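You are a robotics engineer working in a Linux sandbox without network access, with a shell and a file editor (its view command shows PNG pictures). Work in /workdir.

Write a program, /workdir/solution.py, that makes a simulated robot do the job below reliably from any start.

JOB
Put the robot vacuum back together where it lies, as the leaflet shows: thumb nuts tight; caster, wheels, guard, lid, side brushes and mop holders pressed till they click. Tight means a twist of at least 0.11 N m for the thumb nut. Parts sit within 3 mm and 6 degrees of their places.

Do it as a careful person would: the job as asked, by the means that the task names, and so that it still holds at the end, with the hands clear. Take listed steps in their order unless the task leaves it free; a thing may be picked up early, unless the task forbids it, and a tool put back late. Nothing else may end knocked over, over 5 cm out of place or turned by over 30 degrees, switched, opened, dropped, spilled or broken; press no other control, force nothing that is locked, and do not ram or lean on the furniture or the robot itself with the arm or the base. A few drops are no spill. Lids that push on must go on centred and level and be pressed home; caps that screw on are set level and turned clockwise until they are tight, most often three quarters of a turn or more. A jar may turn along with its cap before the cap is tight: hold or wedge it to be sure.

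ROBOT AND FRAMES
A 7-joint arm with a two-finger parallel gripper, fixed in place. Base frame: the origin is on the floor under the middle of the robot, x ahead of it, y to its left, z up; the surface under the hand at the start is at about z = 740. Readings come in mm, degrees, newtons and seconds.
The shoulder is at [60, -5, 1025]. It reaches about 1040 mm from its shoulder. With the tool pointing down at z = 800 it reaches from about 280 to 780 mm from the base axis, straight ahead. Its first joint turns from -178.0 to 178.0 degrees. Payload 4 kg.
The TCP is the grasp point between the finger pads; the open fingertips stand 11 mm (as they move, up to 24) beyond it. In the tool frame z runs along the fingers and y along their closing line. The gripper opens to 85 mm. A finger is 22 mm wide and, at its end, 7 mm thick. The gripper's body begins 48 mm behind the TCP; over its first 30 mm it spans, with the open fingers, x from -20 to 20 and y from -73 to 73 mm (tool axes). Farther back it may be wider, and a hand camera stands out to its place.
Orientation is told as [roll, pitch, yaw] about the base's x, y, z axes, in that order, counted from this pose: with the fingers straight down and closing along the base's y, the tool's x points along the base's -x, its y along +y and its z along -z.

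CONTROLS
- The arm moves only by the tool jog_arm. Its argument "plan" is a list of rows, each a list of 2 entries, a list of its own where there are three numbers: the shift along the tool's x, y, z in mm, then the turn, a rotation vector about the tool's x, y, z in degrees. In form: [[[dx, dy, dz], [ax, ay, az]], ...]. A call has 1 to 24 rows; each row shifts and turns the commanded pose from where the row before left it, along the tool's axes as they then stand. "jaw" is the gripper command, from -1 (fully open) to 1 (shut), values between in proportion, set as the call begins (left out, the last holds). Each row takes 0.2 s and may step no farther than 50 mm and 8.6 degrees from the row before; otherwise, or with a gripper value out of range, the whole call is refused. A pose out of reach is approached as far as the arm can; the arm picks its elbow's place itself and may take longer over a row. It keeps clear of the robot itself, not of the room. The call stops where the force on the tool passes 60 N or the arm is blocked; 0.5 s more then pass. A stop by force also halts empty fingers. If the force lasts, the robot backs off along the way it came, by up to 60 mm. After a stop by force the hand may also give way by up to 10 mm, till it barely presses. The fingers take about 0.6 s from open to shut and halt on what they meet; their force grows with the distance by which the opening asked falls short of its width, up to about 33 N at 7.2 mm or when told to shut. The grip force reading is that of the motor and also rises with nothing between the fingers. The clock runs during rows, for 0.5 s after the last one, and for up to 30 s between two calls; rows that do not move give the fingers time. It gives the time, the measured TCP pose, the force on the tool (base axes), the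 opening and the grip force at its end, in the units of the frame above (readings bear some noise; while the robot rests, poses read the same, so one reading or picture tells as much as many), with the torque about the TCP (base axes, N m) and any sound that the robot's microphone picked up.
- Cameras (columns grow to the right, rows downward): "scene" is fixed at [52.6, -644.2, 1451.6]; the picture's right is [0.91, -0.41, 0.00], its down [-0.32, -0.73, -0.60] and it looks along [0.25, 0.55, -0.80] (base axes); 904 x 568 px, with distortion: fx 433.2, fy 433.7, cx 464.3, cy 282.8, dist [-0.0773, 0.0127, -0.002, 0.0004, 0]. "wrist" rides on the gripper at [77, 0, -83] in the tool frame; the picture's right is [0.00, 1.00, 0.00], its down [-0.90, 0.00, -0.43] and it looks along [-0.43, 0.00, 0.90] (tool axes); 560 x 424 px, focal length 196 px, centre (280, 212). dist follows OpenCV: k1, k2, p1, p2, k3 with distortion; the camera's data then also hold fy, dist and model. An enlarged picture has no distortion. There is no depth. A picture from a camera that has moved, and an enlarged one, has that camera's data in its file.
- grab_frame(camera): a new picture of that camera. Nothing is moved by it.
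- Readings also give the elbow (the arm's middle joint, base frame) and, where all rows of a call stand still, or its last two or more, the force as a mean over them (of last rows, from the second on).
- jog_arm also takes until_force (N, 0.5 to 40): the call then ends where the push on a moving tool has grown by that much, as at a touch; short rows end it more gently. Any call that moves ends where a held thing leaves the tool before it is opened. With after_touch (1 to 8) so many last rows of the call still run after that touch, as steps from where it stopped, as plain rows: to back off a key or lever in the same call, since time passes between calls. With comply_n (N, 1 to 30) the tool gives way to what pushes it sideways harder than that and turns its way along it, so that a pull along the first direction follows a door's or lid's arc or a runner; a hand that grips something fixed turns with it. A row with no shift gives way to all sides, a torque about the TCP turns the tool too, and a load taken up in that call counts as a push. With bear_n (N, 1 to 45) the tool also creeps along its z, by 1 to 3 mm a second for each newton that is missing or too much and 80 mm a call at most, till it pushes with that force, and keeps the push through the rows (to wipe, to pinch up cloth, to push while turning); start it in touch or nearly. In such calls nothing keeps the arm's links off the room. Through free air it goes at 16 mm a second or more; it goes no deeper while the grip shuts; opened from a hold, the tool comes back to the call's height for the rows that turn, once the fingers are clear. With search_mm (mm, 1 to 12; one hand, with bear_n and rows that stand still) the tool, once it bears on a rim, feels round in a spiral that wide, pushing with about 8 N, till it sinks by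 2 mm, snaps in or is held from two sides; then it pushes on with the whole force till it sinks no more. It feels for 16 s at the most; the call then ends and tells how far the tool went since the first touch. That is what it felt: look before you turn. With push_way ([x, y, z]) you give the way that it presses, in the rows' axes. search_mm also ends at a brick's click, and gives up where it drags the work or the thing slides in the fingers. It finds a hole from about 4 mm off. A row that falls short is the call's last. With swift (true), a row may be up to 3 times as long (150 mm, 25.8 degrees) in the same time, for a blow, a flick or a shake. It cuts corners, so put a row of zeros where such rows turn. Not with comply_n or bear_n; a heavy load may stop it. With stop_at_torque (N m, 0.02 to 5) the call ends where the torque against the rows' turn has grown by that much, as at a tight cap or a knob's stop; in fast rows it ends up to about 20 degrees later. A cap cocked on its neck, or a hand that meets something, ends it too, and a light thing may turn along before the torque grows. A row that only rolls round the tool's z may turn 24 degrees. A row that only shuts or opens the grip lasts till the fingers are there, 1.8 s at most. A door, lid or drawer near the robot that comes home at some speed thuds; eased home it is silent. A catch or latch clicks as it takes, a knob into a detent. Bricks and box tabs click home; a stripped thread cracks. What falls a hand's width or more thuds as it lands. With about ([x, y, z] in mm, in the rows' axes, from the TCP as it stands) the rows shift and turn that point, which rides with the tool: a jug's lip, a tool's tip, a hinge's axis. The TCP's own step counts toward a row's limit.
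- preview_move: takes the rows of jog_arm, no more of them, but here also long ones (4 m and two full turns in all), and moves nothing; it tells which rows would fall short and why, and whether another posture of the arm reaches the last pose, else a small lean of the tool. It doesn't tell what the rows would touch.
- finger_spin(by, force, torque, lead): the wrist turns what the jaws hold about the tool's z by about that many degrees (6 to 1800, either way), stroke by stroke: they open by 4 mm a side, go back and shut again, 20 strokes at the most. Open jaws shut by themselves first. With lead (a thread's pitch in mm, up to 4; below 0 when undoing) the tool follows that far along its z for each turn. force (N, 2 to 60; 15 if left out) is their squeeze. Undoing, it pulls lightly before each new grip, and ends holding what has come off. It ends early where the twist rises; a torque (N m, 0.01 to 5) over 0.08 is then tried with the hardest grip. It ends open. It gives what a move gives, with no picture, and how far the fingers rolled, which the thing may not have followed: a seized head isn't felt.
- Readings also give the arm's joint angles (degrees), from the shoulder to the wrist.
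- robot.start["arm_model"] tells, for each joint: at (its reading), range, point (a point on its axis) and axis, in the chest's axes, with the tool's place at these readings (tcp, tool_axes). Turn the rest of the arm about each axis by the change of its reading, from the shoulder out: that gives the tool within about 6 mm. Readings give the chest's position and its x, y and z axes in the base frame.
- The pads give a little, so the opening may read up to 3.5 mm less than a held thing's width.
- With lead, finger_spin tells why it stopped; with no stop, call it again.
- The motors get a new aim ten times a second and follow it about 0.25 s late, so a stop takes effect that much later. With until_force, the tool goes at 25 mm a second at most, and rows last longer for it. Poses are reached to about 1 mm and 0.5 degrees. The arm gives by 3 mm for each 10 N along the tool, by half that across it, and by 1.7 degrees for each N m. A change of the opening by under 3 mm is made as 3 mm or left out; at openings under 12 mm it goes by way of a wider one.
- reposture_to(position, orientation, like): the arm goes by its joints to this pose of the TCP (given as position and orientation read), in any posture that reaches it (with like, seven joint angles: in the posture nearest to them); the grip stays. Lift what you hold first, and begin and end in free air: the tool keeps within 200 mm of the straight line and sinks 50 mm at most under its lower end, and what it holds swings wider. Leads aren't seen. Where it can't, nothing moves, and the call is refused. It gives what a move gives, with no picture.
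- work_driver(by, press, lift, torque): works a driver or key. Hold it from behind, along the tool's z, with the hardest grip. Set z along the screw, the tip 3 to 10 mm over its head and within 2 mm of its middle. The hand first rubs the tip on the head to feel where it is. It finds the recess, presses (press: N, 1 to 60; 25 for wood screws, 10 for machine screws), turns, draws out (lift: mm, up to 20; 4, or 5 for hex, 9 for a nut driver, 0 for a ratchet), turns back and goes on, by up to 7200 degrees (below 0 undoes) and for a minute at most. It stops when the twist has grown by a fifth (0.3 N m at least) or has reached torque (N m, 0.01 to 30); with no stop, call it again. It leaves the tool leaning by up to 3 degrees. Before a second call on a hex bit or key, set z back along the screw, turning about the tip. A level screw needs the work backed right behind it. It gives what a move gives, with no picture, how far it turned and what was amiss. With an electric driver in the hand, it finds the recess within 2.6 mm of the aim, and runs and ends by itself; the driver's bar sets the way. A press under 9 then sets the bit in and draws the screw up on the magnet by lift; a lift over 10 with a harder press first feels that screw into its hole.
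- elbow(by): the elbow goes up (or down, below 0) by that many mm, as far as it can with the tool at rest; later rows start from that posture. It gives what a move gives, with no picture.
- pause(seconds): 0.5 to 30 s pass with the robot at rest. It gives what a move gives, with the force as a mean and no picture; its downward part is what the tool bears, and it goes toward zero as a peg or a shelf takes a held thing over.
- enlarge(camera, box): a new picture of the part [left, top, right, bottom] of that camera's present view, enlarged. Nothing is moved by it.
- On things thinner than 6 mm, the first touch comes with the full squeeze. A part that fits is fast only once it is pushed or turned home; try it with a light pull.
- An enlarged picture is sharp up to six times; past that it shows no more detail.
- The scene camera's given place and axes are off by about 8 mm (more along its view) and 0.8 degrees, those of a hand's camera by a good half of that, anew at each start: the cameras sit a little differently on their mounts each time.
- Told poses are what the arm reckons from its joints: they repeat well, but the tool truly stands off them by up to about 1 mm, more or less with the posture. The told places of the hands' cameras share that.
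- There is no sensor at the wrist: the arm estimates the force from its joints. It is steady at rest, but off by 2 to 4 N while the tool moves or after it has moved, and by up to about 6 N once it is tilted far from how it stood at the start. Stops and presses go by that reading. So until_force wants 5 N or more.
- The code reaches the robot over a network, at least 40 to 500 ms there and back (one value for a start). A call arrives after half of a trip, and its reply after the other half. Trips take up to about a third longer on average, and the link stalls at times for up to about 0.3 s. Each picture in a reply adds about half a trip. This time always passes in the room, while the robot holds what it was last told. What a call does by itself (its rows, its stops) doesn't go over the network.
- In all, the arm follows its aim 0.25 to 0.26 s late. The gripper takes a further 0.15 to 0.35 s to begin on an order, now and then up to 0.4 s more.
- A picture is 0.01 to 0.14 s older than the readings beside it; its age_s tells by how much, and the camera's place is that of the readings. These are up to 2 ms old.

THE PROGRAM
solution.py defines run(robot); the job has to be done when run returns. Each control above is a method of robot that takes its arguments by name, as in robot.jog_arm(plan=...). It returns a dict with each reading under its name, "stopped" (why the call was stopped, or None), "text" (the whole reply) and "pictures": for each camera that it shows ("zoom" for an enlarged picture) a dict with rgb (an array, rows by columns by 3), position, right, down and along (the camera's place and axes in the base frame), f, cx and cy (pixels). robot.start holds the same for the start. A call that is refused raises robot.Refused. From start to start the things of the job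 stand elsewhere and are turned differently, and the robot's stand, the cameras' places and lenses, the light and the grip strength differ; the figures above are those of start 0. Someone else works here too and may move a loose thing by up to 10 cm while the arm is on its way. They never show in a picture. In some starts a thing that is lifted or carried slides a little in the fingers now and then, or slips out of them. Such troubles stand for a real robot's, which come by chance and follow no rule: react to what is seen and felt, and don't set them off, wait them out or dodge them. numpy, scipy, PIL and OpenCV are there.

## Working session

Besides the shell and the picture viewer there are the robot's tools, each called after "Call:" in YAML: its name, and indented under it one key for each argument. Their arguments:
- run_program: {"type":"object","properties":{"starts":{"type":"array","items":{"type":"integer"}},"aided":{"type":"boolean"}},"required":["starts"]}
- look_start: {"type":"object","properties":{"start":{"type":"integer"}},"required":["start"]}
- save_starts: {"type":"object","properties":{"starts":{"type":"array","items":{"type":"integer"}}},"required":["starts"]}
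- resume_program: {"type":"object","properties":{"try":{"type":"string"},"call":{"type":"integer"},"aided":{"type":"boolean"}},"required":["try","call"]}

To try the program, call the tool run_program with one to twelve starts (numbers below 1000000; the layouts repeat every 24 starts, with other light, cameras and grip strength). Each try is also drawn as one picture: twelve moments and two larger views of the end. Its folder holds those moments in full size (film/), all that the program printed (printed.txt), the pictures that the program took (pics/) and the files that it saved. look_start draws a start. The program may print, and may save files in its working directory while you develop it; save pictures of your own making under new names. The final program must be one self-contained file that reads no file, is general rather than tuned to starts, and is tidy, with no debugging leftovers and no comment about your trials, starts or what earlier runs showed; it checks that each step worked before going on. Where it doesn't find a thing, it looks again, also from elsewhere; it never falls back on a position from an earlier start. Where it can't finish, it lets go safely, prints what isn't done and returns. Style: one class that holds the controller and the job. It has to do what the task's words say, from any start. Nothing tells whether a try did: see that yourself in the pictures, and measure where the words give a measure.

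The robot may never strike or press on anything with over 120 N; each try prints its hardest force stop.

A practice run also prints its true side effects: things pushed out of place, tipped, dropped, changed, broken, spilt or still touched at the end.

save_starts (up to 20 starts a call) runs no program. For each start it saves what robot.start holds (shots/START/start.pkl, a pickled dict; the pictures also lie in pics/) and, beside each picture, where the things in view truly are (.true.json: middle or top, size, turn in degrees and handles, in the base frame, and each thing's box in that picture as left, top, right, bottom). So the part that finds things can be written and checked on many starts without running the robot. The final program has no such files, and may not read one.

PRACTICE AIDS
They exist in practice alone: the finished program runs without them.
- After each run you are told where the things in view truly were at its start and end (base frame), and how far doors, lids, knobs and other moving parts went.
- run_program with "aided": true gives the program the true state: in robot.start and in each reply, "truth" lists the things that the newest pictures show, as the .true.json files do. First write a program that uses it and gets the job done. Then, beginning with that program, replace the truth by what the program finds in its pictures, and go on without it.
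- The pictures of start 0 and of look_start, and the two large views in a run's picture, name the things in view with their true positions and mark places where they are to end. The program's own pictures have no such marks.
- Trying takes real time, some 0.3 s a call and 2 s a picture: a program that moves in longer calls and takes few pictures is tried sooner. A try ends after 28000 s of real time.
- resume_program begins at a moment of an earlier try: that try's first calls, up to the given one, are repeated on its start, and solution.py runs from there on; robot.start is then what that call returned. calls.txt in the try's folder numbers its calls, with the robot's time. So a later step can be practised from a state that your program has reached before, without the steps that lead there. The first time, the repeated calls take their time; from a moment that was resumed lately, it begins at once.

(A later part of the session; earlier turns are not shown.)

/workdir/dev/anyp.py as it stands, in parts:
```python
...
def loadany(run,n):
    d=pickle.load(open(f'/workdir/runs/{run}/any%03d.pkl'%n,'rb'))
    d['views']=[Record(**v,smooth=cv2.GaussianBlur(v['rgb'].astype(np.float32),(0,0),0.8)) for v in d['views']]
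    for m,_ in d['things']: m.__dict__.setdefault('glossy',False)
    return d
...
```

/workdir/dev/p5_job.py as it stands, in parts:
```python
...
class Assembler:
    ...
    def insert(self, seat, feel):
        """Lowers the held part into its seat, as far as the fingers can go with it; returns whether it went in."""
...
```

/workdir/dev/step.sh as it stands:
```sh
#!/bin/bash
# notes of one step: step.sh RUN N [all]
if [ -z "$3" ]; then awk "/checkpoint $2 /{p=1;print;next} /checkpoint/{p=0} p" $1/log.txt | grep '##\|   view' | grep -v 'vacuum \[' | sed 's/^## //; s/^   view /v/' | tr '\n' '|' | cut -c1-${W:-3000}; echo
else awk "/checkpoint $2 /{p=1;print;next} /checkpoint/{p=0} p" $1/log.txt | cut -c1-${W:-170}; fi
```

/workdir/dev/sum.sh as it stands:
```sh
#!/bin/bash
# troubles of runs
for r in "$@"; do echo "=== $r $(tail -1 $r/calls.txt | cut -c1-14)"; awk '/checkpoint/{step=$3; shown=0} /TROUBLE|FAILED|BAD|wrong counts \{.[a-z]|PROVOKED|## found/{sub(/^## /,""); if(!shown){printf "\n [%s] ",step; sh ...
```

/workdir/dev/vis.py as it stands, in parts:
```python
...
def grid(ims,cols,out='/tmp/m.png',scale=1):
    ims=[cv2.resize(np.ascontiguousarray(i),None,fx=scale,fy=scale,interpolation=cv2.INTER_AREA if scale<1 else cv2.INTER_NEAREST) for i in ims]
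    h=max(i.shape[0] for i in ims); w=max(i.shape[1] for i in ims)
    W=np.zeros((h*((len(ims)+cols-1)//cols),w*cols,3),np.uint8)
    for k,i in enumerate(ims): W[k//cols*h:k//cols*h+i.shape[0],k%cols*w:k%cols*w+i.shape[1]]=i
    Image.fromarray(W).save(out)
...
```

Call:
run_program:
  starts: [19,20,21,22,23,6]
  aided: true

```text
start 19: the program ran to its end; ended at 2688 s after 1394 calls; force stops 1, the hardest at 72 N; side effects: none; picture: runs/022_start19/film.png
truly, at the start (base frame, mm): robot vacuum middle [530.0, 20.0, 780.0], turned -90.0 degrees; battery pack middle [855.0, 321.0, 755.0], turned 50.0 degrees; battery cover middle [568.0, 402.0, 747.0], turned 78.0 degrees; brush roller middle [384.0, 299.0, 754.0], turned -91.0 degrees; water cartridge middle [485.0, -462.0, 756.0], turned -102.0 degrees; dust cassette middle [376.0, -223.0, 760.0], turned -92.0 degrees; foam filter middle [453.0, -207.0, 746.0], turned 97.0 degrees; pleated filter middle [540.0, -352.0, 747.0], turned 158.0 degrees; mop pad middle [694.0, -275.0, 747.0], turned 170.0 degrees; mop pad middle [396.0, -475.0, 747.0], turned -6.0 degrees; thumb nut middle [579.0, 297.0, 746.0], turned 57.0 degrees; thumb nut middle [331.0, 236.0, 746.0], turned 79.0 degrees; ball caster middle [431.0, 604.0, 755.0], turned -83.0 degrees; drive wheel middle [666.0, 300.0, 758.0], turned -88.0 degrees; drive wheel middle [667.0, 513.0, 758.0], turned 7.0 degrees; roller guard middle [456.0, 337.0, 748.0], turned -89.0 degrees
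truly, at the end (base frame, mm): robot vacuum middle [530.0, 18.0, 780.0], turned -90.0 degrees; battery cover middle [611.0, 18.0, 813.0], turned 90.0 degrees; brush roller middle [530.0, 18.0, 793.0], turned -90.0 degrees; water cartridge middle [473.0, 18.0, 800.0], turned -90.0 degrees; dust cassette middle [422.0, 18.0, 786.0], turned 90.0 degrees; mop pad middle [694.0, -275.0, 747.0], turned 170.0 degrees; mop pad middle [396.0, -475.0, 747.0], turned -6.0 degrees; thumb nut middle [611.0, -32.0, 816.0], turned 14.0 degrees; thumb nut middle [610.0, 70.0, 816.0], turned 141.0 degrees; ball caster middle [662.0, 19.0, 807.0], turned 0.0 degrees; drive wheel middle [530.0, 145.0, 808.0], turned -90.0 degrees; drive wheel middle [500.0, 341.0, 771.0], turned -50.0 degrees; roller guard middle [530.0, 18.0, 810.0], turned -90.0 degrees; side brush middle [620.0, -92.0, 814.0], turned -149.0 degrees; side brush middle [626.0, 133.0, 814.0], turned 90.0 degrees; cassette lid middle [422.0, 18.0, 812.0], turned -90.0 degrees
14 drive wheel something is in the way on the table
15 drive wheel it slipped out of the fingers

start 20: the program ran to its end; ended at 2972 s after 1679 calls; force stops 2, the hardest at 63 N; side effects: none; picture: runs/022_start20/film.png
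truly, at the start (base frame, mm): robot vacuum middle [467.0, -87.0, 780.0], turned -93.0 degrees; battery pack middle [488.0, 208.0, 755.0], turned -100.0 degrees; battery cover middle [538.0, 399.0, 747.0], turned -92.0 degrees; brush roller middle [305.0, 224.0, 754.0], turned -83.0 degrees; water cartridge middle [350.0, -561.0, 756.0], turned -163.0 degrees; dust cassette middle [330.0, -332.0, 760.0], turned 103.0 degrees; foam filter middle [437.0, -330.0, 746.0], turned -87.0 degrees; pleated filter middle [458.0, -584.0, 747.0], turned -154.0 degrees; mop pad middle [640.0, -318.0, 747.0], turned -155.0 degrees; mop pad middle [596.0, -411.0, 747.0], turned -70.0 degrees; thumb nut middle [648.0, 183.0, 746.0], turned 82.0 degrees; thumb nut middle [303.0, 473.0, 746.0], turned 72.0 degrees; ball caster middle [307.0, 375.0, 755.0], turned 29.0 degrees; drive wheel middle [685.0, 285.0, 758.0], turned -96.0 degrees; drive wheel middle [573.0, 139.0, 758.0], turned -91.0 degrees; roller guard middle [385.0, 243.0, 748.0], turned -91.0 degrees
truly, at the end (base frame, mm): robot vacuum middle [467.0, -87.0, 780.0], turned -93.0 degrees; battery cover middle [548.0, -92.0, 813.0], turned -93.0 degrees; brush roller middle [467.0, -87.0, 793.0], turned 87.0 degrees; water cartridge middle [410.0, -83.0, 800.0], turned -93.0 degrees; dust cassette middle [359.0, -81.0, 786.0], turned -93.0 degrees; mop pad middle [376.0, -175.0, 817.0], turned -113.0 degrees; mop pad middle [386.0, 11.0, 817.0], turned -28.0 degrees; thumb nut middle [544.0, -142.0, 816.0], turned -124.0 degrees; thumb nut middle [550.0, -40.0, 816.0], turned -94.0 degrees; ball caster middle [599.0, -94.0, 807.0], turned 87.0 degrees; drive wheel middle [475.0, 40.0, 807.0], turned 87.0 degrees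; drive wheel middle [460.0, -213.0, 807.0], turned -93.0 degrees; roller guard middle [467.0, -87.0, 810.0], turned -93.0 degrees; side brush middle [562.0, 10.0, 814.0], turned -154.0 degrees; side brush middle [557.0, -190.0, 814.0], turned 88.0 degrees; cassette lid middle [359.0, -81.0, 812.0], turned -93.0 degrees

start 21: the program ran to its end; ended at 2918 s after 1495 calls; force stops 0; side effects: rv wheel1 is still touched; picture: runs/022_start21/film.png
truly, at the start (base frame, mm): robot vacuum middle [389.0, -290.0, 780.0], turned -135.0 degrees; battery pack middle [690.0, -223.0, 755.0], turned -72.0 degrees; battery cover middle [653.0, 118.0, 747.0], turned 169.0 degrees; brush roller middle [468.0, 34.0, 754.0], turned -144.0 degrees; water cartridge middle [52.0, -568.0, 756.0], turned -127.0 degrees; dust cassette middle [109.0, -351.0, 760.0], turned -147.0 degrees; foam filter middle [190.0, -440.0, 746.0], turned -144.0 degrees; pleated filter middle [-23.0, -657.0, 747.0], turned 74.0 degrees; mop pad middle [125.0, -505.0, 747.0], turned 61.0 degrees; mop pad middle [314.0, -623.0, 747.0], turned 179.0 degrees; thumb nut middle [779.0, -140.0, 746.0], turned -138.0 degrees; thumb nut middle [779.0, 9.0, 746.0], turned 156.0 degrees; ball caster middle [637.0, -50.0, 755.0], turned -86.0 degrees; drive wheel middle [601.0, -145.0, 758.0], turned -166.0 degrees; drive wheel middle [707.0, -95.0, 758.0], turned 84.0 degrees; roller guard middle [536.0, -31.0, 748.0], turned -132.0 degrees
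truly, at the end (base frame, mm): robot vacuum middle [389.0, -290.0, 780.0], turned -135.0 degrees; battery cover middle [446.0, -348.0, 813.0], turned 45.0 degrees; brush roller middle [389.0, -291.0, 793.0], turned -135.0 degrees; water cartridge middle [349.0, -250.0, 800.0], turned -135.0 degrees; dust cassette middle [312.0, -214.0, 786.0], turned 45.0 degrees; mop pad middle [125.0, -505.0, 747.0], turned 61.0 degrees; mop pad middle [314.0, -623.0, 747.0], turned 179.0 degrees; thumb nut middle [410.0, -383.0, 816.0], turned -180.0 degrees; thumb nut middle [482.0, -311.0, 816.0], turned 120.0 degrees; ball caster middle [482.0, -384.0, 807.0], turned -135.0 degrees; drive wheel middle [482.0, -195.0, 901.0], turned 48.0 degrees; drive wheel middle [707.0, -95.0, 758.0], turned 84.0 degrees; roller guard middle [439.0, -230.0, 844.0], turned -135.0 degrees; side brush middle [524.0, -281.0, 814.0], turned 165.0 degrees; side brush middle [374.0, -431.0, 814.0], turned 165.0 degrees; cassette lid middle [312.0, -214.0, 812.0], turned 45.0 degrees
7 roller guard it is not to be seen
14 drive wheel it does not go into its seat

start 22: the program ran to its end; ended at 2591 s after 1466 calls; force stops 1, the hardest at 63 N; side effects: rv roller on the floor; picture: runs/022_start22/film.png
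truly, at the start (base frame, mm): robot vacuum middle [430.0, 20.0, 780.0], turned -90.0 degrees; battery pack middle [276.0, 494.0, 755.0], turned -83.0 degrees; battery cover middle [506.0, 547.0, 747.0], turned 93.0 degrees; brush roller middle [228.0, 228.0, 754.0], turned 96.0 degrees; water cartridge middle [392.0, -492.0, 756.0], turned 75.0 degrees; dust cassette middle [281.0, -263.0, 760.0], turned -91.0 degrees; foam filter middle [365.0, -220.0, 746.0], turned -107.0 degrees; pleated filter middle [355.0, -337.0, 747.0], turned -79.0 degrees; mop pad middle [744.0, -370.0, 747.0], turned 47.0 degrees; mop pad middle [676.0, -237.0, 747.0], turned 63.0 degrees; thumb nut middle [439.0, 372.0, 746.0], turned 57.0 degrees; thumb nut middle [482.0, 314.0, 746.0], turned 166.0 degrees; ball caster middle [438.0, 430.0, 755.0], turned 95.0 degrees; drive wheel middle [569.0, 249.0, 758.0], turned -5.0 degrees; drive wheel middle [595.0, 421.0, 758.0], turned -10.0 degrees; roller guard middle [343.0, 314.0, 748.0], turned -103.0 degrees
truly, at the end (base frame, mm): robot vacuum middle [430.0, 20.0, 780.0], turned -90.0 degrees; battery cover middle [511.0, 19.0, 813.0], turned 90.0 degrees; brush roller middle [238.0, 234.0, 13.0], turned -136.0 degrees; water cartridge middle [373.0, 20.0, 800.0], turned 90.0 degrees; dust cassette middle [322.0, 20.0, 786.0], turned 90.0 degrees; mop pad middle [744.0, -370.0, 747.0], turned 47.0 degrees; mop pad middle [676.0, -237.0, 747.0], turned 63.0 degrees; thumb nut middle [510.0, -31.0, 816.0], turned -6.0 degrees; thumb nut middle [510.0, 71.0, 816.0], turned 127.0 degrees; ball caster middle [562.0, 20.0, 807.0], turned -90.0 degrees; drive wheel middle [430.0, 147.0, 807.0], turned 90.0 degrees; drive wheel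 middle [477.0, 117.0, 839.0], turned -27.0 degrees; roller guard middle [430.0, 20.0, 810.0], turned -90.0 degrees; side brush middle [533.0, -90.0, 814.0], turned -30.0 degrees; side brush middle [519.0, 122.0, 814.0], turned -150.0 degrees; cassette lid middle [322.0, 20.0, 812.0], turned 90.0 degrees
6 brush roller it is not to be seen
15 drive wheel it is not to be seen

start 23: the program ran to its end; ended at 3569 s after 1666 calls; force stops 1, the hardest at 64 N; side effects: none; picture: runs/022_start23/film.png
truly, at the start (base frame, mm): robot vacuum middle [478.0, -84.0, 780.0], turned -91.0 degrees; battery pack middle [375.0, 407.0, 755.0], turned 92.0 degrees; battery cover middle [502.0, 317.0, 747.0], turned 90.0 degrees; brush roller middle [323.0, 191.0, 754.0], turned -89.0 degrees; water cartridge middle [395.0, -616.0, 756.0], turned 161.0 degrees; dust cassette middle [306.0, -323.0, 760.0], turned -90.0 degrees; foam filter middle [643.0, -506.0, 746.0], turned -118.0 degrees; pleated filter middle [469.0, -304.0, 747.0], turned -91.0 degrees; mop pad middle [399.0, -407.0, 747.0], turned -16.0 degrees; mop pad middle [756.0, -328.0, 747.0], turned -29.0 degrees; thumb nut middle [607.0, 320.0, 746.0], turned 163.0 degrees; thumb nut middle [469.0, 444.0, 746.0], turned 132.0 degrees; ball caster middle [312.0, 322.0, 755.0], turned -110.0 degrees; drive wheel middle [580.0, 150.0, 758.0], turned 125.0 degrees; drive wheel middle [703.0, 256.0, 758.0], turned 65.0 degrees; roller guard middle [398.0, 204.0, 748.0], turned -88.0 degrees
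truly, at the end (base frame, mm): robot vacuum middle [478.0, -84.0, 780.0], turned -91.0 degrees; battery cover middle [558.0, -86.0, 813.0], turned 89.0 degrees; brush roller middle [478.0, -84.0, 793.0], turned 89.0 degrees; water cartridge middle [420.0, -83.0, 800.0], turned -90.0 degrees; dust cassette middle [370.0, -84.0, 786.0], turned 89.0 degrees; mop pad middle [391.0, -176.0, 817.0], turned 24.0 degrees; mop pad middle [393.0, 10.0, 817.0], turned -7.0 degrees; thumb nut middle [557.0, -136.0, 816.0], turned 85.0 degrees; thumb nut middle [559.0, -34.0, 816.0], turned 76.0 degrees; ball caster middle [610.0, -86.0, 807.0], turned 89.0 degrees; drive wheel middle [481.0, -211.0, 820.0], turned -91.0 degrees; drive wheel middle [480.0, 43.0, 807.0], turned 89.0 degrees; roller guard middle [478.0, -84.0, 810.0], turned -91.0 degrees; side brush middle [576.0, 28.0, 814.0], turned 85.0 degrees; side brush middle [566.0, -195.0, 814.0], turned -151.0 degrees; cassette lid middle [370.0, -84.0, 812.0], turned 89.0 degrees
15 drive wheel it is not to be seen

start 6: the program ran to its end; ended at 1187 s after 727 calls; force stops 0; side effects: none; picture: runs/022_start6/film.png
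truly, at the start (base frame, mm): robot vacuum middle [588.0, -74.0, 780.0], turned -178.0 degrees; battery pack middle [665.0, 419.0, 755.0], turned 144.0 degrees; battery cover middle [477.0, 460.0, 747.0], turned 96.0 degrees; brush roller middle [346.0, 139.0, 754.0], turned -88.0 degrees; water cartridge middle [420.0, -385.0, 756.0], turned -88.0 degrees; dust cassette middle [359.0, -273.0, 760.0], turned -85.0 degrees; foam filter middle [486.0, -333.0, 746.0], turned -68.0 degrees; pleated filter middle [435.0, -504.0, 747.0], turned -68.0 degrees; mop pad middle [710.0, -331.0, 747.0], turned -160.0 degrees; mop pad middle [683.0, -426.0, 747.0], turned -59.0 degrees; thumb nut middle [353.0, 398.0, 746.0], turned -179.0 degrees; thumb nut middle [575.0, 380.0, 746.0], turned 153.0 degrees; ball caster middle [526.0, 310.0, 755.0], turned 97.0 degrees; drive wheel middle [701.0, 166.0, 758.0], turned 139.0 degrees; drive wheel middle [703.0, 274.0, 758.0], turned 94.0 degrees; roller guard middle [439.0, 219.0, 748.0], turned -85.0 degrees
truly, at the end (base frame, mm): robot vacuum middle [585.0, -76.0, 780.0], turned -180.0 degrees; battery cover middle [585.0, -155.0, 813.0], turned 0.0 degrees; brush roller middle [346.0, 139.0, 754.0], turned -88.0 degrees; water cartridge middle [584.0, -17.0, 800.0], turned 0.0 degrees; dust cassette middle [359.0, -273.0, 760.0], turned -85.0 degrees; foam filter middle [486.0, -333.0, 746.0], turned -68.0 degrees; pleated filter middle [435.0, -504.0, 747.0], turned -68.0 degrees; mop pad middle [710.0, -331.0, 747.0], turned -160.0 degrees; mop pad middle [683.0, -426.0, 747.0], turned -59.0 degrees; thumb nut middle [353.0, 398.0, 746.0], turned -179.0 degrees; thumb nut middle [703.0, -132.0, 812.0], turned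 39.0 degrees; ball caster middle [586.0, -208.0, 807.0], turned 90.0 degrees; drive wheel middle [701.0, 166.0, 758.0], turned 139.0 degrees; drive wheel middle [703.0, 274.0, 758.0], turned 94.0 degrees; roller guard middle [439.0, 219.0, 748.0], turned -85.0 degrees; side brush middle [601.0, -643.0, 748.0], turned -167.0 degrees
4 thumb nut the vacuum is not where it was
5 thumb nut it slipped out of the fingers
```

```bash
cd /workdir; dev/sum.sh runs/022_* | sed 's/found \[[^]]*\] \[\([^ ]*\) \([^ ]*\) \([^]]*\)\]/f(\3)/g; s/PROVOKED low [a-z]* [a-z]*/Plow/g; s/PROVOKED [a-z]* [a-z]*/P/g; s/; !slip//g' | tr -d '\n' | sed 's/===/\n===/g' | cut -c1-1800
```

```text
=== runs/022_start19 1394 2687.6 s  [] wrong counts {'water cartridge': 0, 'ball caster': 2};  [0] f(1.00) 1.27;  [1] Plow; f(0.63) 1.27;  [2] P; f(1.00) 1.31;  [4] P; f(1.00) 1.22;  [6] Plow; f(-0.65) 1.29; f(0.09) 1.18; f(-1.00) 1.14; f(1.00) 1.11;  [7] P; f(1.00) 1.23;  [9] P; f(0.83) 0.76; !the fingers did not close on it; f(1.00) 1.38;  [10] P; f(0.90) 1.33;  [14] Plow; heard': 'pop'; !the arm was stopped on its way; !something is in the way on the table; !something is in the way on the table; !something is in the way on the table; !something is in the way on the table; FAILED something is in the way on the table;  [15] FAILED slip; 
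=== runs/022_start20 1679 2971.8 s  [1] P; f(0.01) 1.20;  [2] P; f(1.00) 1.24;  [4] P; f(0.90) 0.99;  [5] P; f(1.00) 1.30; f(0.02) 1.35; f(1.00) 1.26;  [7] P; f(-0.95) 1.24; !the arm was stopped on its way; f(-0.95) 1.22; !the arm was stopped on its way; f(-0.95) 1.25; f(-1.00) 1.32; f(1.00) 1.21;  [8] Plow; f(-0.00) 1.46; f(1.00) 1.41; !the fingers did not close on it; f(1.00) 1.45;  [9] P; f(1.00) 1.32;  [13] P; f(1.00) 1.22;  [16] P; f(1.00) 1.36;  [17] P; f(-1.00) 1.38; f(1.00) 1.36;  [18] Plow; f(1.00) 1.41;  [19] P; f(1.00) 1.31; 
=== runs/022_start21 1495 2917.9 s  [0] P; f(1.00) 1.34;  [1] P; f(0.03) 1.22; f(0.01) 1.07;  [3] P; f(1.00) 1.33;  [4] Plow; f(1.00) 1.33;  [6] Plow; f(0.77) 1.25; f(1.00) 1.30;  [7] P; !it is not to be seen; FAILED it is not to be seen;  [11] Plow;  [12] Plow; f(1.00) 1.25;  [13] P; f(1.00) 1.30;  [14] !the vacuum is not where it was; P; f(1.00) 1.19; !it does not go into its seat; !it does not go into its seat; !it does not go into its seat; !it does not go into its seat; FAILED it does not go into its seat; 
=== runs/022_start22 1466 2590.6 s  [0] P; f(1.00) 1.38; f(1.00) 1.34;  [1] P; f(1.00) 1.30;  [3] P; f(1.00) 1.37;  [4] P; f(1.00) 1.24;  [6] P; !it is not to be seen; FAILED it is not to be seen;  [14] !slip; f(1.00) 1.15;  [15] !slip; f(-0.01) 1.16; P; !it is not to be seen; FAILED it is not to be seen; 
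=== runs/022_start23 1666 3568.7 s  [] wrong counts {'pleated filter': 0};  [0] P; f(0.01) 1.37; f(1.00) 1.32;  [1] !something is in the way on the table;  [3] Plow; f(1.00) 1.25;  [4] Plow; f(1.00) 1.28;  [5] P; f(1.00) 1.19;  [7] P; f(1.00) 1.06;  [8] Plow; f(0.88) 1.16;  [10] P; f(1.00) 1.34;  [12] Plow; f(1.00) 1.17;  [15] Plow; !it is not to be seen; FAILED it is not to be seen;  [16] P; f(1.00) 1.27;  [18] P; f(1.00) 1.22;  [19] P; f(1.00) 1.25; 
=== runs/022_start6 727 1186.4 s e [] wrong counts {'water cartridge': 0, 'foam filter': 2};  [1] !it no longer lies where it was seen; f(-0.01) 1.29;  [2] Plow; f(0.89) 1.43; f(1.00) 1.38; f(-0.00) 1.39;  [3] P; f(1.00) 1.34;  [4] Plow; f(0.65) 1.14; !it does not go home; f(0.51) 0.92; f(1.00) 1.30; !the vacuum is not where it was; !the vacuum is not where it was; !the vacuum is not where it was; !the vacuum is not where it was; FAILED the vacuum is not where it was;  [5] FAILED slip; 
```

```bash
cd /workdir; W=175 dev/step.sh runs/022_start19 14 all | sed "s/{'stops so far.*//" | grep -A75 PROVOKED | grep -v '   view' | head -70
```

```text
## PROVOKED low drive wheel
   t2311 [531.50 146.20 875.40] lean 0 F [0.60 2.40 -0.30] w 11.10 0.00 j3 8 j7 -13 err 0.5  
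## TROUBLE drive wheel it slipped out of the fingers
   t2313 [530.90 145.90 925.50] lean 0 F [1.60 1.70 0.20] w 11.10 0.20 j3 8 j7 -13 err 0.4  
   t2316 [489.50 80.90 1026.90] lean 17 F [0.00 -1.80 -3.10] w 85.30 0.00 j3 13 j7 -21 err 0.8  
   t2317 [489.20 81.40 1026.80] lean 17 F [0.10 -1.10 -1.90] w 85.30 0.10 j3 13 j7 -21 err 0.7  
   t2320 [493.50 -44.90 1027.30] lean 17 F [0.20 3.60 -1.00] w 85.30 0.10 j3 14 j7 29 err 0.8  
   t2321 [493.60 -45.20 1026.20] lean 17 F [0.10 2.40 -0.60] w 85.30 0.00 j3 14 j7 30 err 0.6  
## on deck? 1.47 122.95 -6.38 8.21
   t2324 [457.20 185.70 929.20] lean 28 F [0.20 -1.00 -2.30] w 85.30 0.00 j3 15 j7 -39 err 1.2  
   t2325 [456.10 185.10 930.40] lean 28 F [0.40 -0.70 -2.60] w 85.30 0.10 j3 15 j7 -38 err 0.7  
   t2327 [474.70 124.30 944.50] lean 11 F [-0.10 1.60 -1.80] w 85.30 0.10 j3 6 j7 3 err 0.6  
   t2328 [474.90 124.10 944.70] lean 11 F [0.30 0.90 -1.50] w 85.30 0.00 j3 6 j7 4 err 0.8  
   t2330 [493.60 64.70 930.00] lean 28 F [-1.50 3.50 0.70] w 85.30 0.10 j3 -2 j7 45 err 0.8  
   t2332 [492.70 64.70 929.70] lean 28 F [-0.10 3.80 -0.10] w 85.30 0.00 j3 -2 j7 45 err 0.8  
## any 16
## on deck? -13.74 36.51 181.54 121.39
## on deck? 46.43 30.74 146.92 71.51
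   t2341 [499.00 135.50 1049.90] lean 6 F [0.70 0.10 -1.10] w 85.30 0.20 j3 2 j7 1 err 1.4  
   t2342 [499.80 137.10 1048.20] lean 5 F [0.40 0.50 -1.90] w 85.30 0.00 j3 2 j7 1 err 1.1  
## on table? [713.88 79.63 755.31]
   t2345 [647.30 134.80 885.40] lean 28 F [1.70 -0.40 -2.50] w 85.30 0.00 j3 14 j7 -26 err 1.2  
   t2346 [645.30 135.40 885.30] lean 28 F [1.40 -0.10 -2.20] w 85.30 0.00 j3 14 j7 -26 err 1.0  
   t2349 [653.90 73.40 900.00] lean 10 F [-1.60 2.00 -0.50] w 85.30 0.10 j3 -2 j7 -1 err 1.2  
   t2351 [653.90 71.40 899.60] lean 10 F [-1.80 1.10 -1.50] w 85.30 0.00 j3 -2 j7 -1 err 1.0  
   t2353 [662.00 8.80 884.60] lean 28 F [-1.20 0.90 -1.40] w 85.30 0.00 j3 -18 j7 24 err 1.0  
   t2354 [661.80 9.00 884.50] lean 28 F [-1.20 0.90 -1.20] w 85.30 0.00 j3 -18 j7 24 err 0.8  
## any 17
   t2359 [448.20 18.50 1050.30] lean 4 F [0.90 1.00 -0.70] w 85.30 0.00 j3 -10 j7 -2 err 1.6  
   t2360 [448.80 20.00 1050.30] lean 5 F [1.00 1.00 -0.10] w 85.30 0.00 j3 -10 j7 -2 err 0.6  
   t2363 [422.80 273.80 1050.00] lean 1 F [0.90 2.10 -0.30] w 85.30 0.10 j3 -23 j7 -7 err 1.0  
   t2364 [422.50 273.90 1050.00] lean 1 F [-0.80 1.20 -0.70] w 85.30 0.10 j3 -1 j7 -0 err 0.6  
   t2366 [422.90 273.40 1050.00] lean 1 F [-0.40 1.30 -0.50] w 85.30 0.10 j3 -1 j7 -0 err 0.8  
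   t2369 [602.50 17.10 1045.00] lean 10 F [-1.20 1.80 -2.00] w 85.30 0.10 j3 11 j7 4 err 0.5  
   t2371 [603.40 17.50 1044.80] lean 11 F [-1.30 1.40 -2.60] w 85.30 0.00 j3 11 j7 4 err 0.8  
   t2374 [608.40 251.10 1044.90] lean 10 F [0.10 0.50 -0.70] w 85.30 0.00 j3 5 j7 2 err 0.8  
   t2375 [608.20 251.20 1045.20] lean 10 F [-0.30 1.10 -0.30] w 85.30 0.00 j3 5 j7 2 err 0.7  
## on table? [707.81 500.73 755.31]
   t2378 [613.90 505.90 882.10] lean 30 F [1.30 -1.80 -0.50] w 85.30 0.10 j3 14 j7 -15 err 2.8  
   t2379 [612.40 503.70 879.20] lean 30 F [-0.10 -0.60 -1.10] w 85.30 0.20 j3 14 j7 -16 err 1.2  
   t2381 [659.50 463.90 898.90] lean 10 F [0.50 0.40 -2.30] w 85.30 0.00 j3 -0 j7 0 err 1.0  
   t2382 [659.50 463.90 899.30] lean 11 F [0.80 0.40 -2.70] w 85.30 0.00 j3 -0 j7 0 err 0.7  
   t2384 [687.20 409.70 880.90] lean 30 F [0.30 2.40 0.90] w 85.30 0.00 j3 -15 j7 15 err 1.8  
   t2385 [688.10 407.80 879.80] lean 30 F [0.10 0.50 0.50] w 85.30 0.00 j3 -15 j7 15 err 0.9  
## any 18
## on table? [746.05 45.46 755.31]
   t2391 [682.90 103.90 885.60] lean 28 F [1.10 -2.40 -2.30] w 85.30 0.10 j3 20 j7 -19 err 1.7  
   t2392 [682.40 104.80 884.20] lean 28 F [0.70 -1.80 -3.40] w 85.30 0.00 j3 20 j7 -20 err 1.2  
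   t2394 [686.10 40.90 899.70] lean 11 F [-0.60 1.50 -1.60] w 85.30 0.00 j3 4 j7 3 err 0.7  
   t2395 [686.10 41.30 899.50] lean 11 F [-0.70 1.70 -1.70] w 85.30 0.00 j3 4 j7 3 err 0.5  
   t2397 [689.40 -22.00 885.50] lean 28 F [-1.40 2.20 0.30] w 85.30 0.00 j3 -9 j7 26 err 0.8  
   t2398 [689.40 -21.60 885.50] lean 28 F [-1.30 2.40 0.30] w 85.30 0.10 j3 -9 j7 26 err 0.8  
## any 19
   t2403 [786.30 15.70 1029.70] lean 20 F [1.10 -0.40 -0.90] w 85.30 0.10 j3 6 j7 2 err 0.9  
   t2404 [786.10 16.20 1029.60] lean 21 F [1.00 0.00 -0.70] w 85.30 0.10 j3 6 j7 2 err 0.5  
## on table? [699.11 -41.92 755.31]
   t2406 [642.50 25.10 885.50] lean 28 F [-1.50 -0.50 -2.70] w 85.30 0.10 j3 22 j7 -23 err 0.7  
   t2408 [643.00 25.00 884.00] lean 28 F [-0.90 -0.10 -2.40] w 85.30 0.10 j3 22 j7 -23 err 1.2  
   t2410 [639.60 -37.40 900.90] lean 10 F [-0.80 1.60 -1.60] w 85.30 0.10 j3 5 j7 3 err 1.5  
   t2411 [639.10 -37.80 898.80] lean 10 F [-0.60 1.50 -1.70] w 85.30 0.00 j3 5 j7 3 err 1.0  
   t2413 [634.30 -101.50 885.40] lean 28 F [0.40 0.40 0.20] w 85.30 0.10 j3 -11 j7 30 err 0.6  
   t2414 [634.30 -101.30 885.30] lean 28 F [0.20 0.40 0.30] w 85.30 0.00 j3 -11 j7 30 err 0.5  
## any 20
   t2420 [792.80 241.20 1030.20] lean 20 F [-0.80 0.70 -0.50] w 85.30 0.10 j3 2 j7 0 err 1.6  
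   t2421 [792.10 242.10 1029.60] lean 20 F [-0.50 0.00 -0.60] w 85.30 0.00 j3 2 j7 0 err 0.8  
   t2424 [609.30 -127.90 1041.40] lean 8 F [0.90 1.40 -0.30] w 85.30 0.00 j3 7 j7 3 err 1.2  
   t2426 [422.20 -235.40 1049.10] lean 1 F [-0.60 1.00 -1.70] w 85.30 0.10 j3 14 j7 5 err 1.6  
   t2428 [422.80 -235.20 1050.30] lean 1 F [-0.20 1.30 -1.90] w 85.30 0.10 j3 14 j7 4 err 0.6  
   t2431 [559.80 119.60 1046.20] lean 5 F [0.50 1.80 -0.10] w 85.30 0.10 j3 -4 j7 -1 err 1.7  
   t2434 [392.50 485.00 1044.50] lean 11 F [-0.90 2.50 -3.00] w 85.30 0.00 j3 -17 j7 -6 err 1.4  
```

```bash
cd /workdir; W=175 dev/step.sh runs/022_start6 4 all | sed "s/{'stops so far.*//" | grep -A200 PROVOKED | grep '##\|stopped\|heard\|view' | sed 's/^   view /v/' | cut -c1-140 | head -70
```

```text
## PROVOKED low thumb nut
## TROUBLE thumb nut it slipped out of the fingers
v96
v97
## on deck? 80.08 50.46 18.14 0.94
## any 6
## found thumb nut [641.08 -156.77 818.96] [-0.76 -0.03 0.65] 1.14
v98
## ribs 0.09 top 0.65
v99
## move thumb nut final True tilt 0 skew 0
v100
## approach [-0.42 0.06 -0.00 0.00 0.00 -0.00] 0.63
## gripped thumb nut 22.50 24.00 34.70 [0.48 -0.09 0.04]
## hold [0.01 -0.01 0.17 -0.00 0.00 -0.00] 0.57
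v101
## hold [-0.01 -0.05 -0.02 -0.00 0.00 -0.00] 0.47
v102
## vacuum [-0.35 0.06 -0.09 0.00 0.00 0.00] 1.00
v103
## hold [-0.00 -0.02 0.07 0.00 0.00 -0.00] 0.57
v104
## vacuum [0.30 0.21 0.01 0.00 -0.00 0.00] 1.00
v105
   t808 [644.60 -153.00 848.30] lean 1 F [2.50 -0.80 1.30] w 22.80 37.80 j3 -1 j7 2 err 18.1 stopped in row 8: TOUCH 
## lowered 16.46 11.70 -1.29 False
## lowered 16.46 11.70 -1.29 False
## lowered 16.46 11.70 -1.29 False
## hold [0.00 -0.06 0.15 -0.00 0.00 -0.00] 0.48
v106
## vacuum [-0.04 -0.40 0.13 0.00 -0.00 0.01] 1.00
v107
## hold [-0.01 -0.03 0.01 -0.00 0.00 0.00] 0.53
v108
## vacuum [0.07 0.10 -0.13 0.00 0.00 -0.04] 1.00
v109
   t816 [644.10 -153.90 848.20] lean 1 F [2.80 -2.20 0.50] w 22.80 38.30 j3 -0 j7 1 err 18.0 stopped in row 8: TOUCH 
## lowered 16.19 11.70 -1.44 False
## lowered 16.19 11.70 -1.44 False
   t833 [654.60 -153.00 838.00] lean 1 F [1.50 -2.40 2.30] w 22.80 37.90 j3 0 j7 -0 err 14.8 stopped in row 3: it sank and bears again, or i
## searched 6.00 [9.9, 0.9, -6.5] it sank and bears again, or is held from t
   t834 [654.90 -153.10 837.80] lean 1 F [0.90 -1.70 2.10] w 22.80 38.00 j3 0 j7 -0 err 9.8 stopped in row 6: TOUCH 
## lowered 5.80 11.70 -1.44 False
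## spun [7.09 -2.27 8.58] 1.24 180.00 the grip shut on nothing
   t859 [649.10 -156.70 895.00] lean 2 F [1.60 -0.50 1.10] w 0.00 31.70 j3 0 j7 -0 err 4.0 stopped in row 4: the held thing left the tool 
   t866 [641.40 -152.70 843.70] lean 0 F [1.10 -1.60 0.80] w 0.00 31.30 j3 0 j7 -0 err 30.3 stopped in row 16: TOUCH 
## pushed -1.72 False
   t873 [640.90 -152.40 843.60] lean 0 F [0.60 -0.50 0.40] w 0.00 31.70 j3 0 j7 -0 err 30.2 stopped in row 16: TOUCH 
## pushed -1.82 False
   t879 [641.40 -152.40 843.70] lean 0 F [1.50 -1.60 1.80] w 0.00 30.80 j3 1 j7 0 err 30.3 stopped in row 16: TOUCH 
## pushed -1.72 False
## TROUBLE thumb nut it does not go home
v110
v111
## on deck? 86.71 74.18 8.89 0.44
## any 7
## found thumb nut [669.27 -156.97 807.94] [-0.84 0.17 0.51] 0.92
v112
## ribs 0.03 top -0.51
v113
## move thumb nut final False tilt 60 skew 0
v114
## approach [-0.09 0.86 0.00 0.00 0.00 0.60] 0.50
## gripped thumb nut 21.80 23.10 36.00 [0.09 -0.16 0.14]
## hold [0.14 0.42 10.46 -0.00 -0.00 0.00] 0.75
v115
## hold [0.00 -0.03 0.05 -0.00 -0.00 0.02] 0.44
v116
## set down -4.95
v117
```

```bash
cd /workdir; for x in "19 14" "23 15" "22 15" "21 7" "6 4"; do set -- $x; W=9000 dev/step.sh runs/022_start$1 $2 | sed 's/hold \[[^]]*\]/h/g; s/approach \[[^]]*\]/a/g; s/|v[0-9]*//g; s/on table? \[[^]]*\]|/T/g' | grep -o 'PROVOKED.*' | tr '|' '\n' | awk '/on deck/{ if ($5>-70 && $5<70 && $6<25) print; next} {print}' | tr '\n' '|' | sed 's/lowered \([^ ]*\) [^|]*/low \1/g' | cut -c1-1100; echo; echo; done
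```

```text
PROVOKED low drive wheel|TROUBLE drive wheel it slipped out of the fingers|on deck? 1.47 122.95 -6.38 8.21|any 16|Tany 17|Tany 18|Tany 19|Tany 20|Tany 21|Tany 22|located drive wheel [637.44 508.41 758.43] 0.00 1.52|move drive wheel final False tilt 30 skew 0|a 0.77|gripped drive wheel 62 61.90 25.70 [0.51 -0.06 0.61]|h 0.77|h 0.80|set down -0.09|located drive wheel [471.43 313.96 758.42] -0.00 1.63|move drive wheel final False tilt 45 skew 0|a 0.75|gripped drive wheel 60 59.20 31.20 [-0.26 -0.06 -0.01]|h 0.83|h 0.93|set down -0.30|located drive wheel [441.66 379.62 740.31] 1.00 1.55|move drive wheel final True tilt 0 skew 0|a 0.80|gripped drive wheel 20.40 19.90 25.30 [0.50 -0.04 -0.19]|h 0.91|h 0.44|h 0.57|TROUBLE drive wheel the arm was stopped on its way|h 0.34|set down 18.76|TROUBLE drive wheel something is in the way on the table|h 0.36|set down 19.16|TROUBLE drive wheel something is in the way on the table|h 0.60|set down 21.63|TROUBLE drive wheel something is in the way on the table|h 0.57|set down 21.42|TROUBLE drive wheel something is in the way on the table|FAILED something


PROVOKED low drive wheel|TROUBLE drive wheel it slipped out of the fingers|on deck? -9.12 -121.97 12.60 8.95|any 10|on deck? 117.19 4.63 7.90 0.19|any 11|Tany 12|Tany 13|Tany 14|Tany 15|Tany 16|Tany 17|Tany 18|TROUBLE drive wheel it is not to be seen|FAILED it is not to be seen||


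PROVOKED drive wheel|TROUBLE drive wheel it slipped out of the fingers|on deck? 59.70 97.36 2.43 4.79|any 9|Tany 10|forget foam filter 0.68 0.07|TROUBLE drive wheel it is not to be seen|FAILED it is not to be seen||


PROVOKED roller guard|TROUBLE roller guard it slipped out of the fingers|Tany 8|Tany 9|forget foam filter 0.63 0.34|TROUBLE roller guard it is not to be seen|FAILED it is not to be seen||


PROVOKED low thumb nut|TROUBLE thumb nut it slipped out of the fingers|on deck? 80.08 50.46 18.14 0.94|any 6|found thumb nut [641.08 -156.77 818.96] [-0.76 -0.03 0.65] 1.14|ribs 0.09 top 0.65|move thumb nut final True tilt 0 skew 0|a 0.63|gripped thumb nut 22.50 24.00 34.70 [0.48 -0.09 0.04]|h 0.57|h 0.47|h 0.57|low 16.46|low 16.46|low 16.46|h 0.48|h 0.53|low 16.19|low 16.19|searched 6.00 [9.9, 0.9, -6.5] it sank and bears again, or is held from t|low 5.80|spun [7.09 -2.27 8.58] 1.24 180.00 the grip shut on nothing|pushed -1.72 False|pushed -1.82 False|pushed -1.72 False|TROUBLE thumb nut it does not go home|on deck? 86.71 74.18 8.89 0.44|any 7|found thumb nut [669.27 -156.97 807.94] [-0.84 0.17 0.51] 0.92|ribs 0.03 top -0.51|move thumb nut final False tilt 60 skew 0|a 0.50|gripped thumb nut 21.80 23.10 36.00 [0.09 -0.16 0.14]|h 0.75|h 0.44|set down -4.95|on deck? 94.33 107.44 4.44 0.24|any 8|on deck? 108.33 106.22 -22.19 11.37|on deck? 91.68 92.03 22.91 12.84|on deck? 106.39 91.45 -6.27 0.72|any 9|on deck? 93.78 -111.05 4.46 9.17|Tany 10|found thumb nut [476.96 441.78 740.27] [0.02 
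```

```bash
cd /workdir; cat > /tmp/a.py <<'E'
import sys; sys.path.insert(0,'/workdir/dev')
from anyp import *
ims=[]
for run,n in (('022_start19',16),('022_start23',10),('022_start22',9),('022_start6',6)):
    d=loadany(run,n); ims+=[d['views'][0].rgb,d['views'][2].rgb]+[cv2.resize(PAL[s.classes],(560,424),interpolation=cv2.INTER_NEAREST) for s in d['sketches']]
grid(ims,4,scale=0.7)
E
python /tmp/a.py; OMP_NUM_THREADS=1; grep -n -A8 'PROVOKED roller guard' runs/022_start21/log.txt | grep view
```

```text
843-   view 135
```

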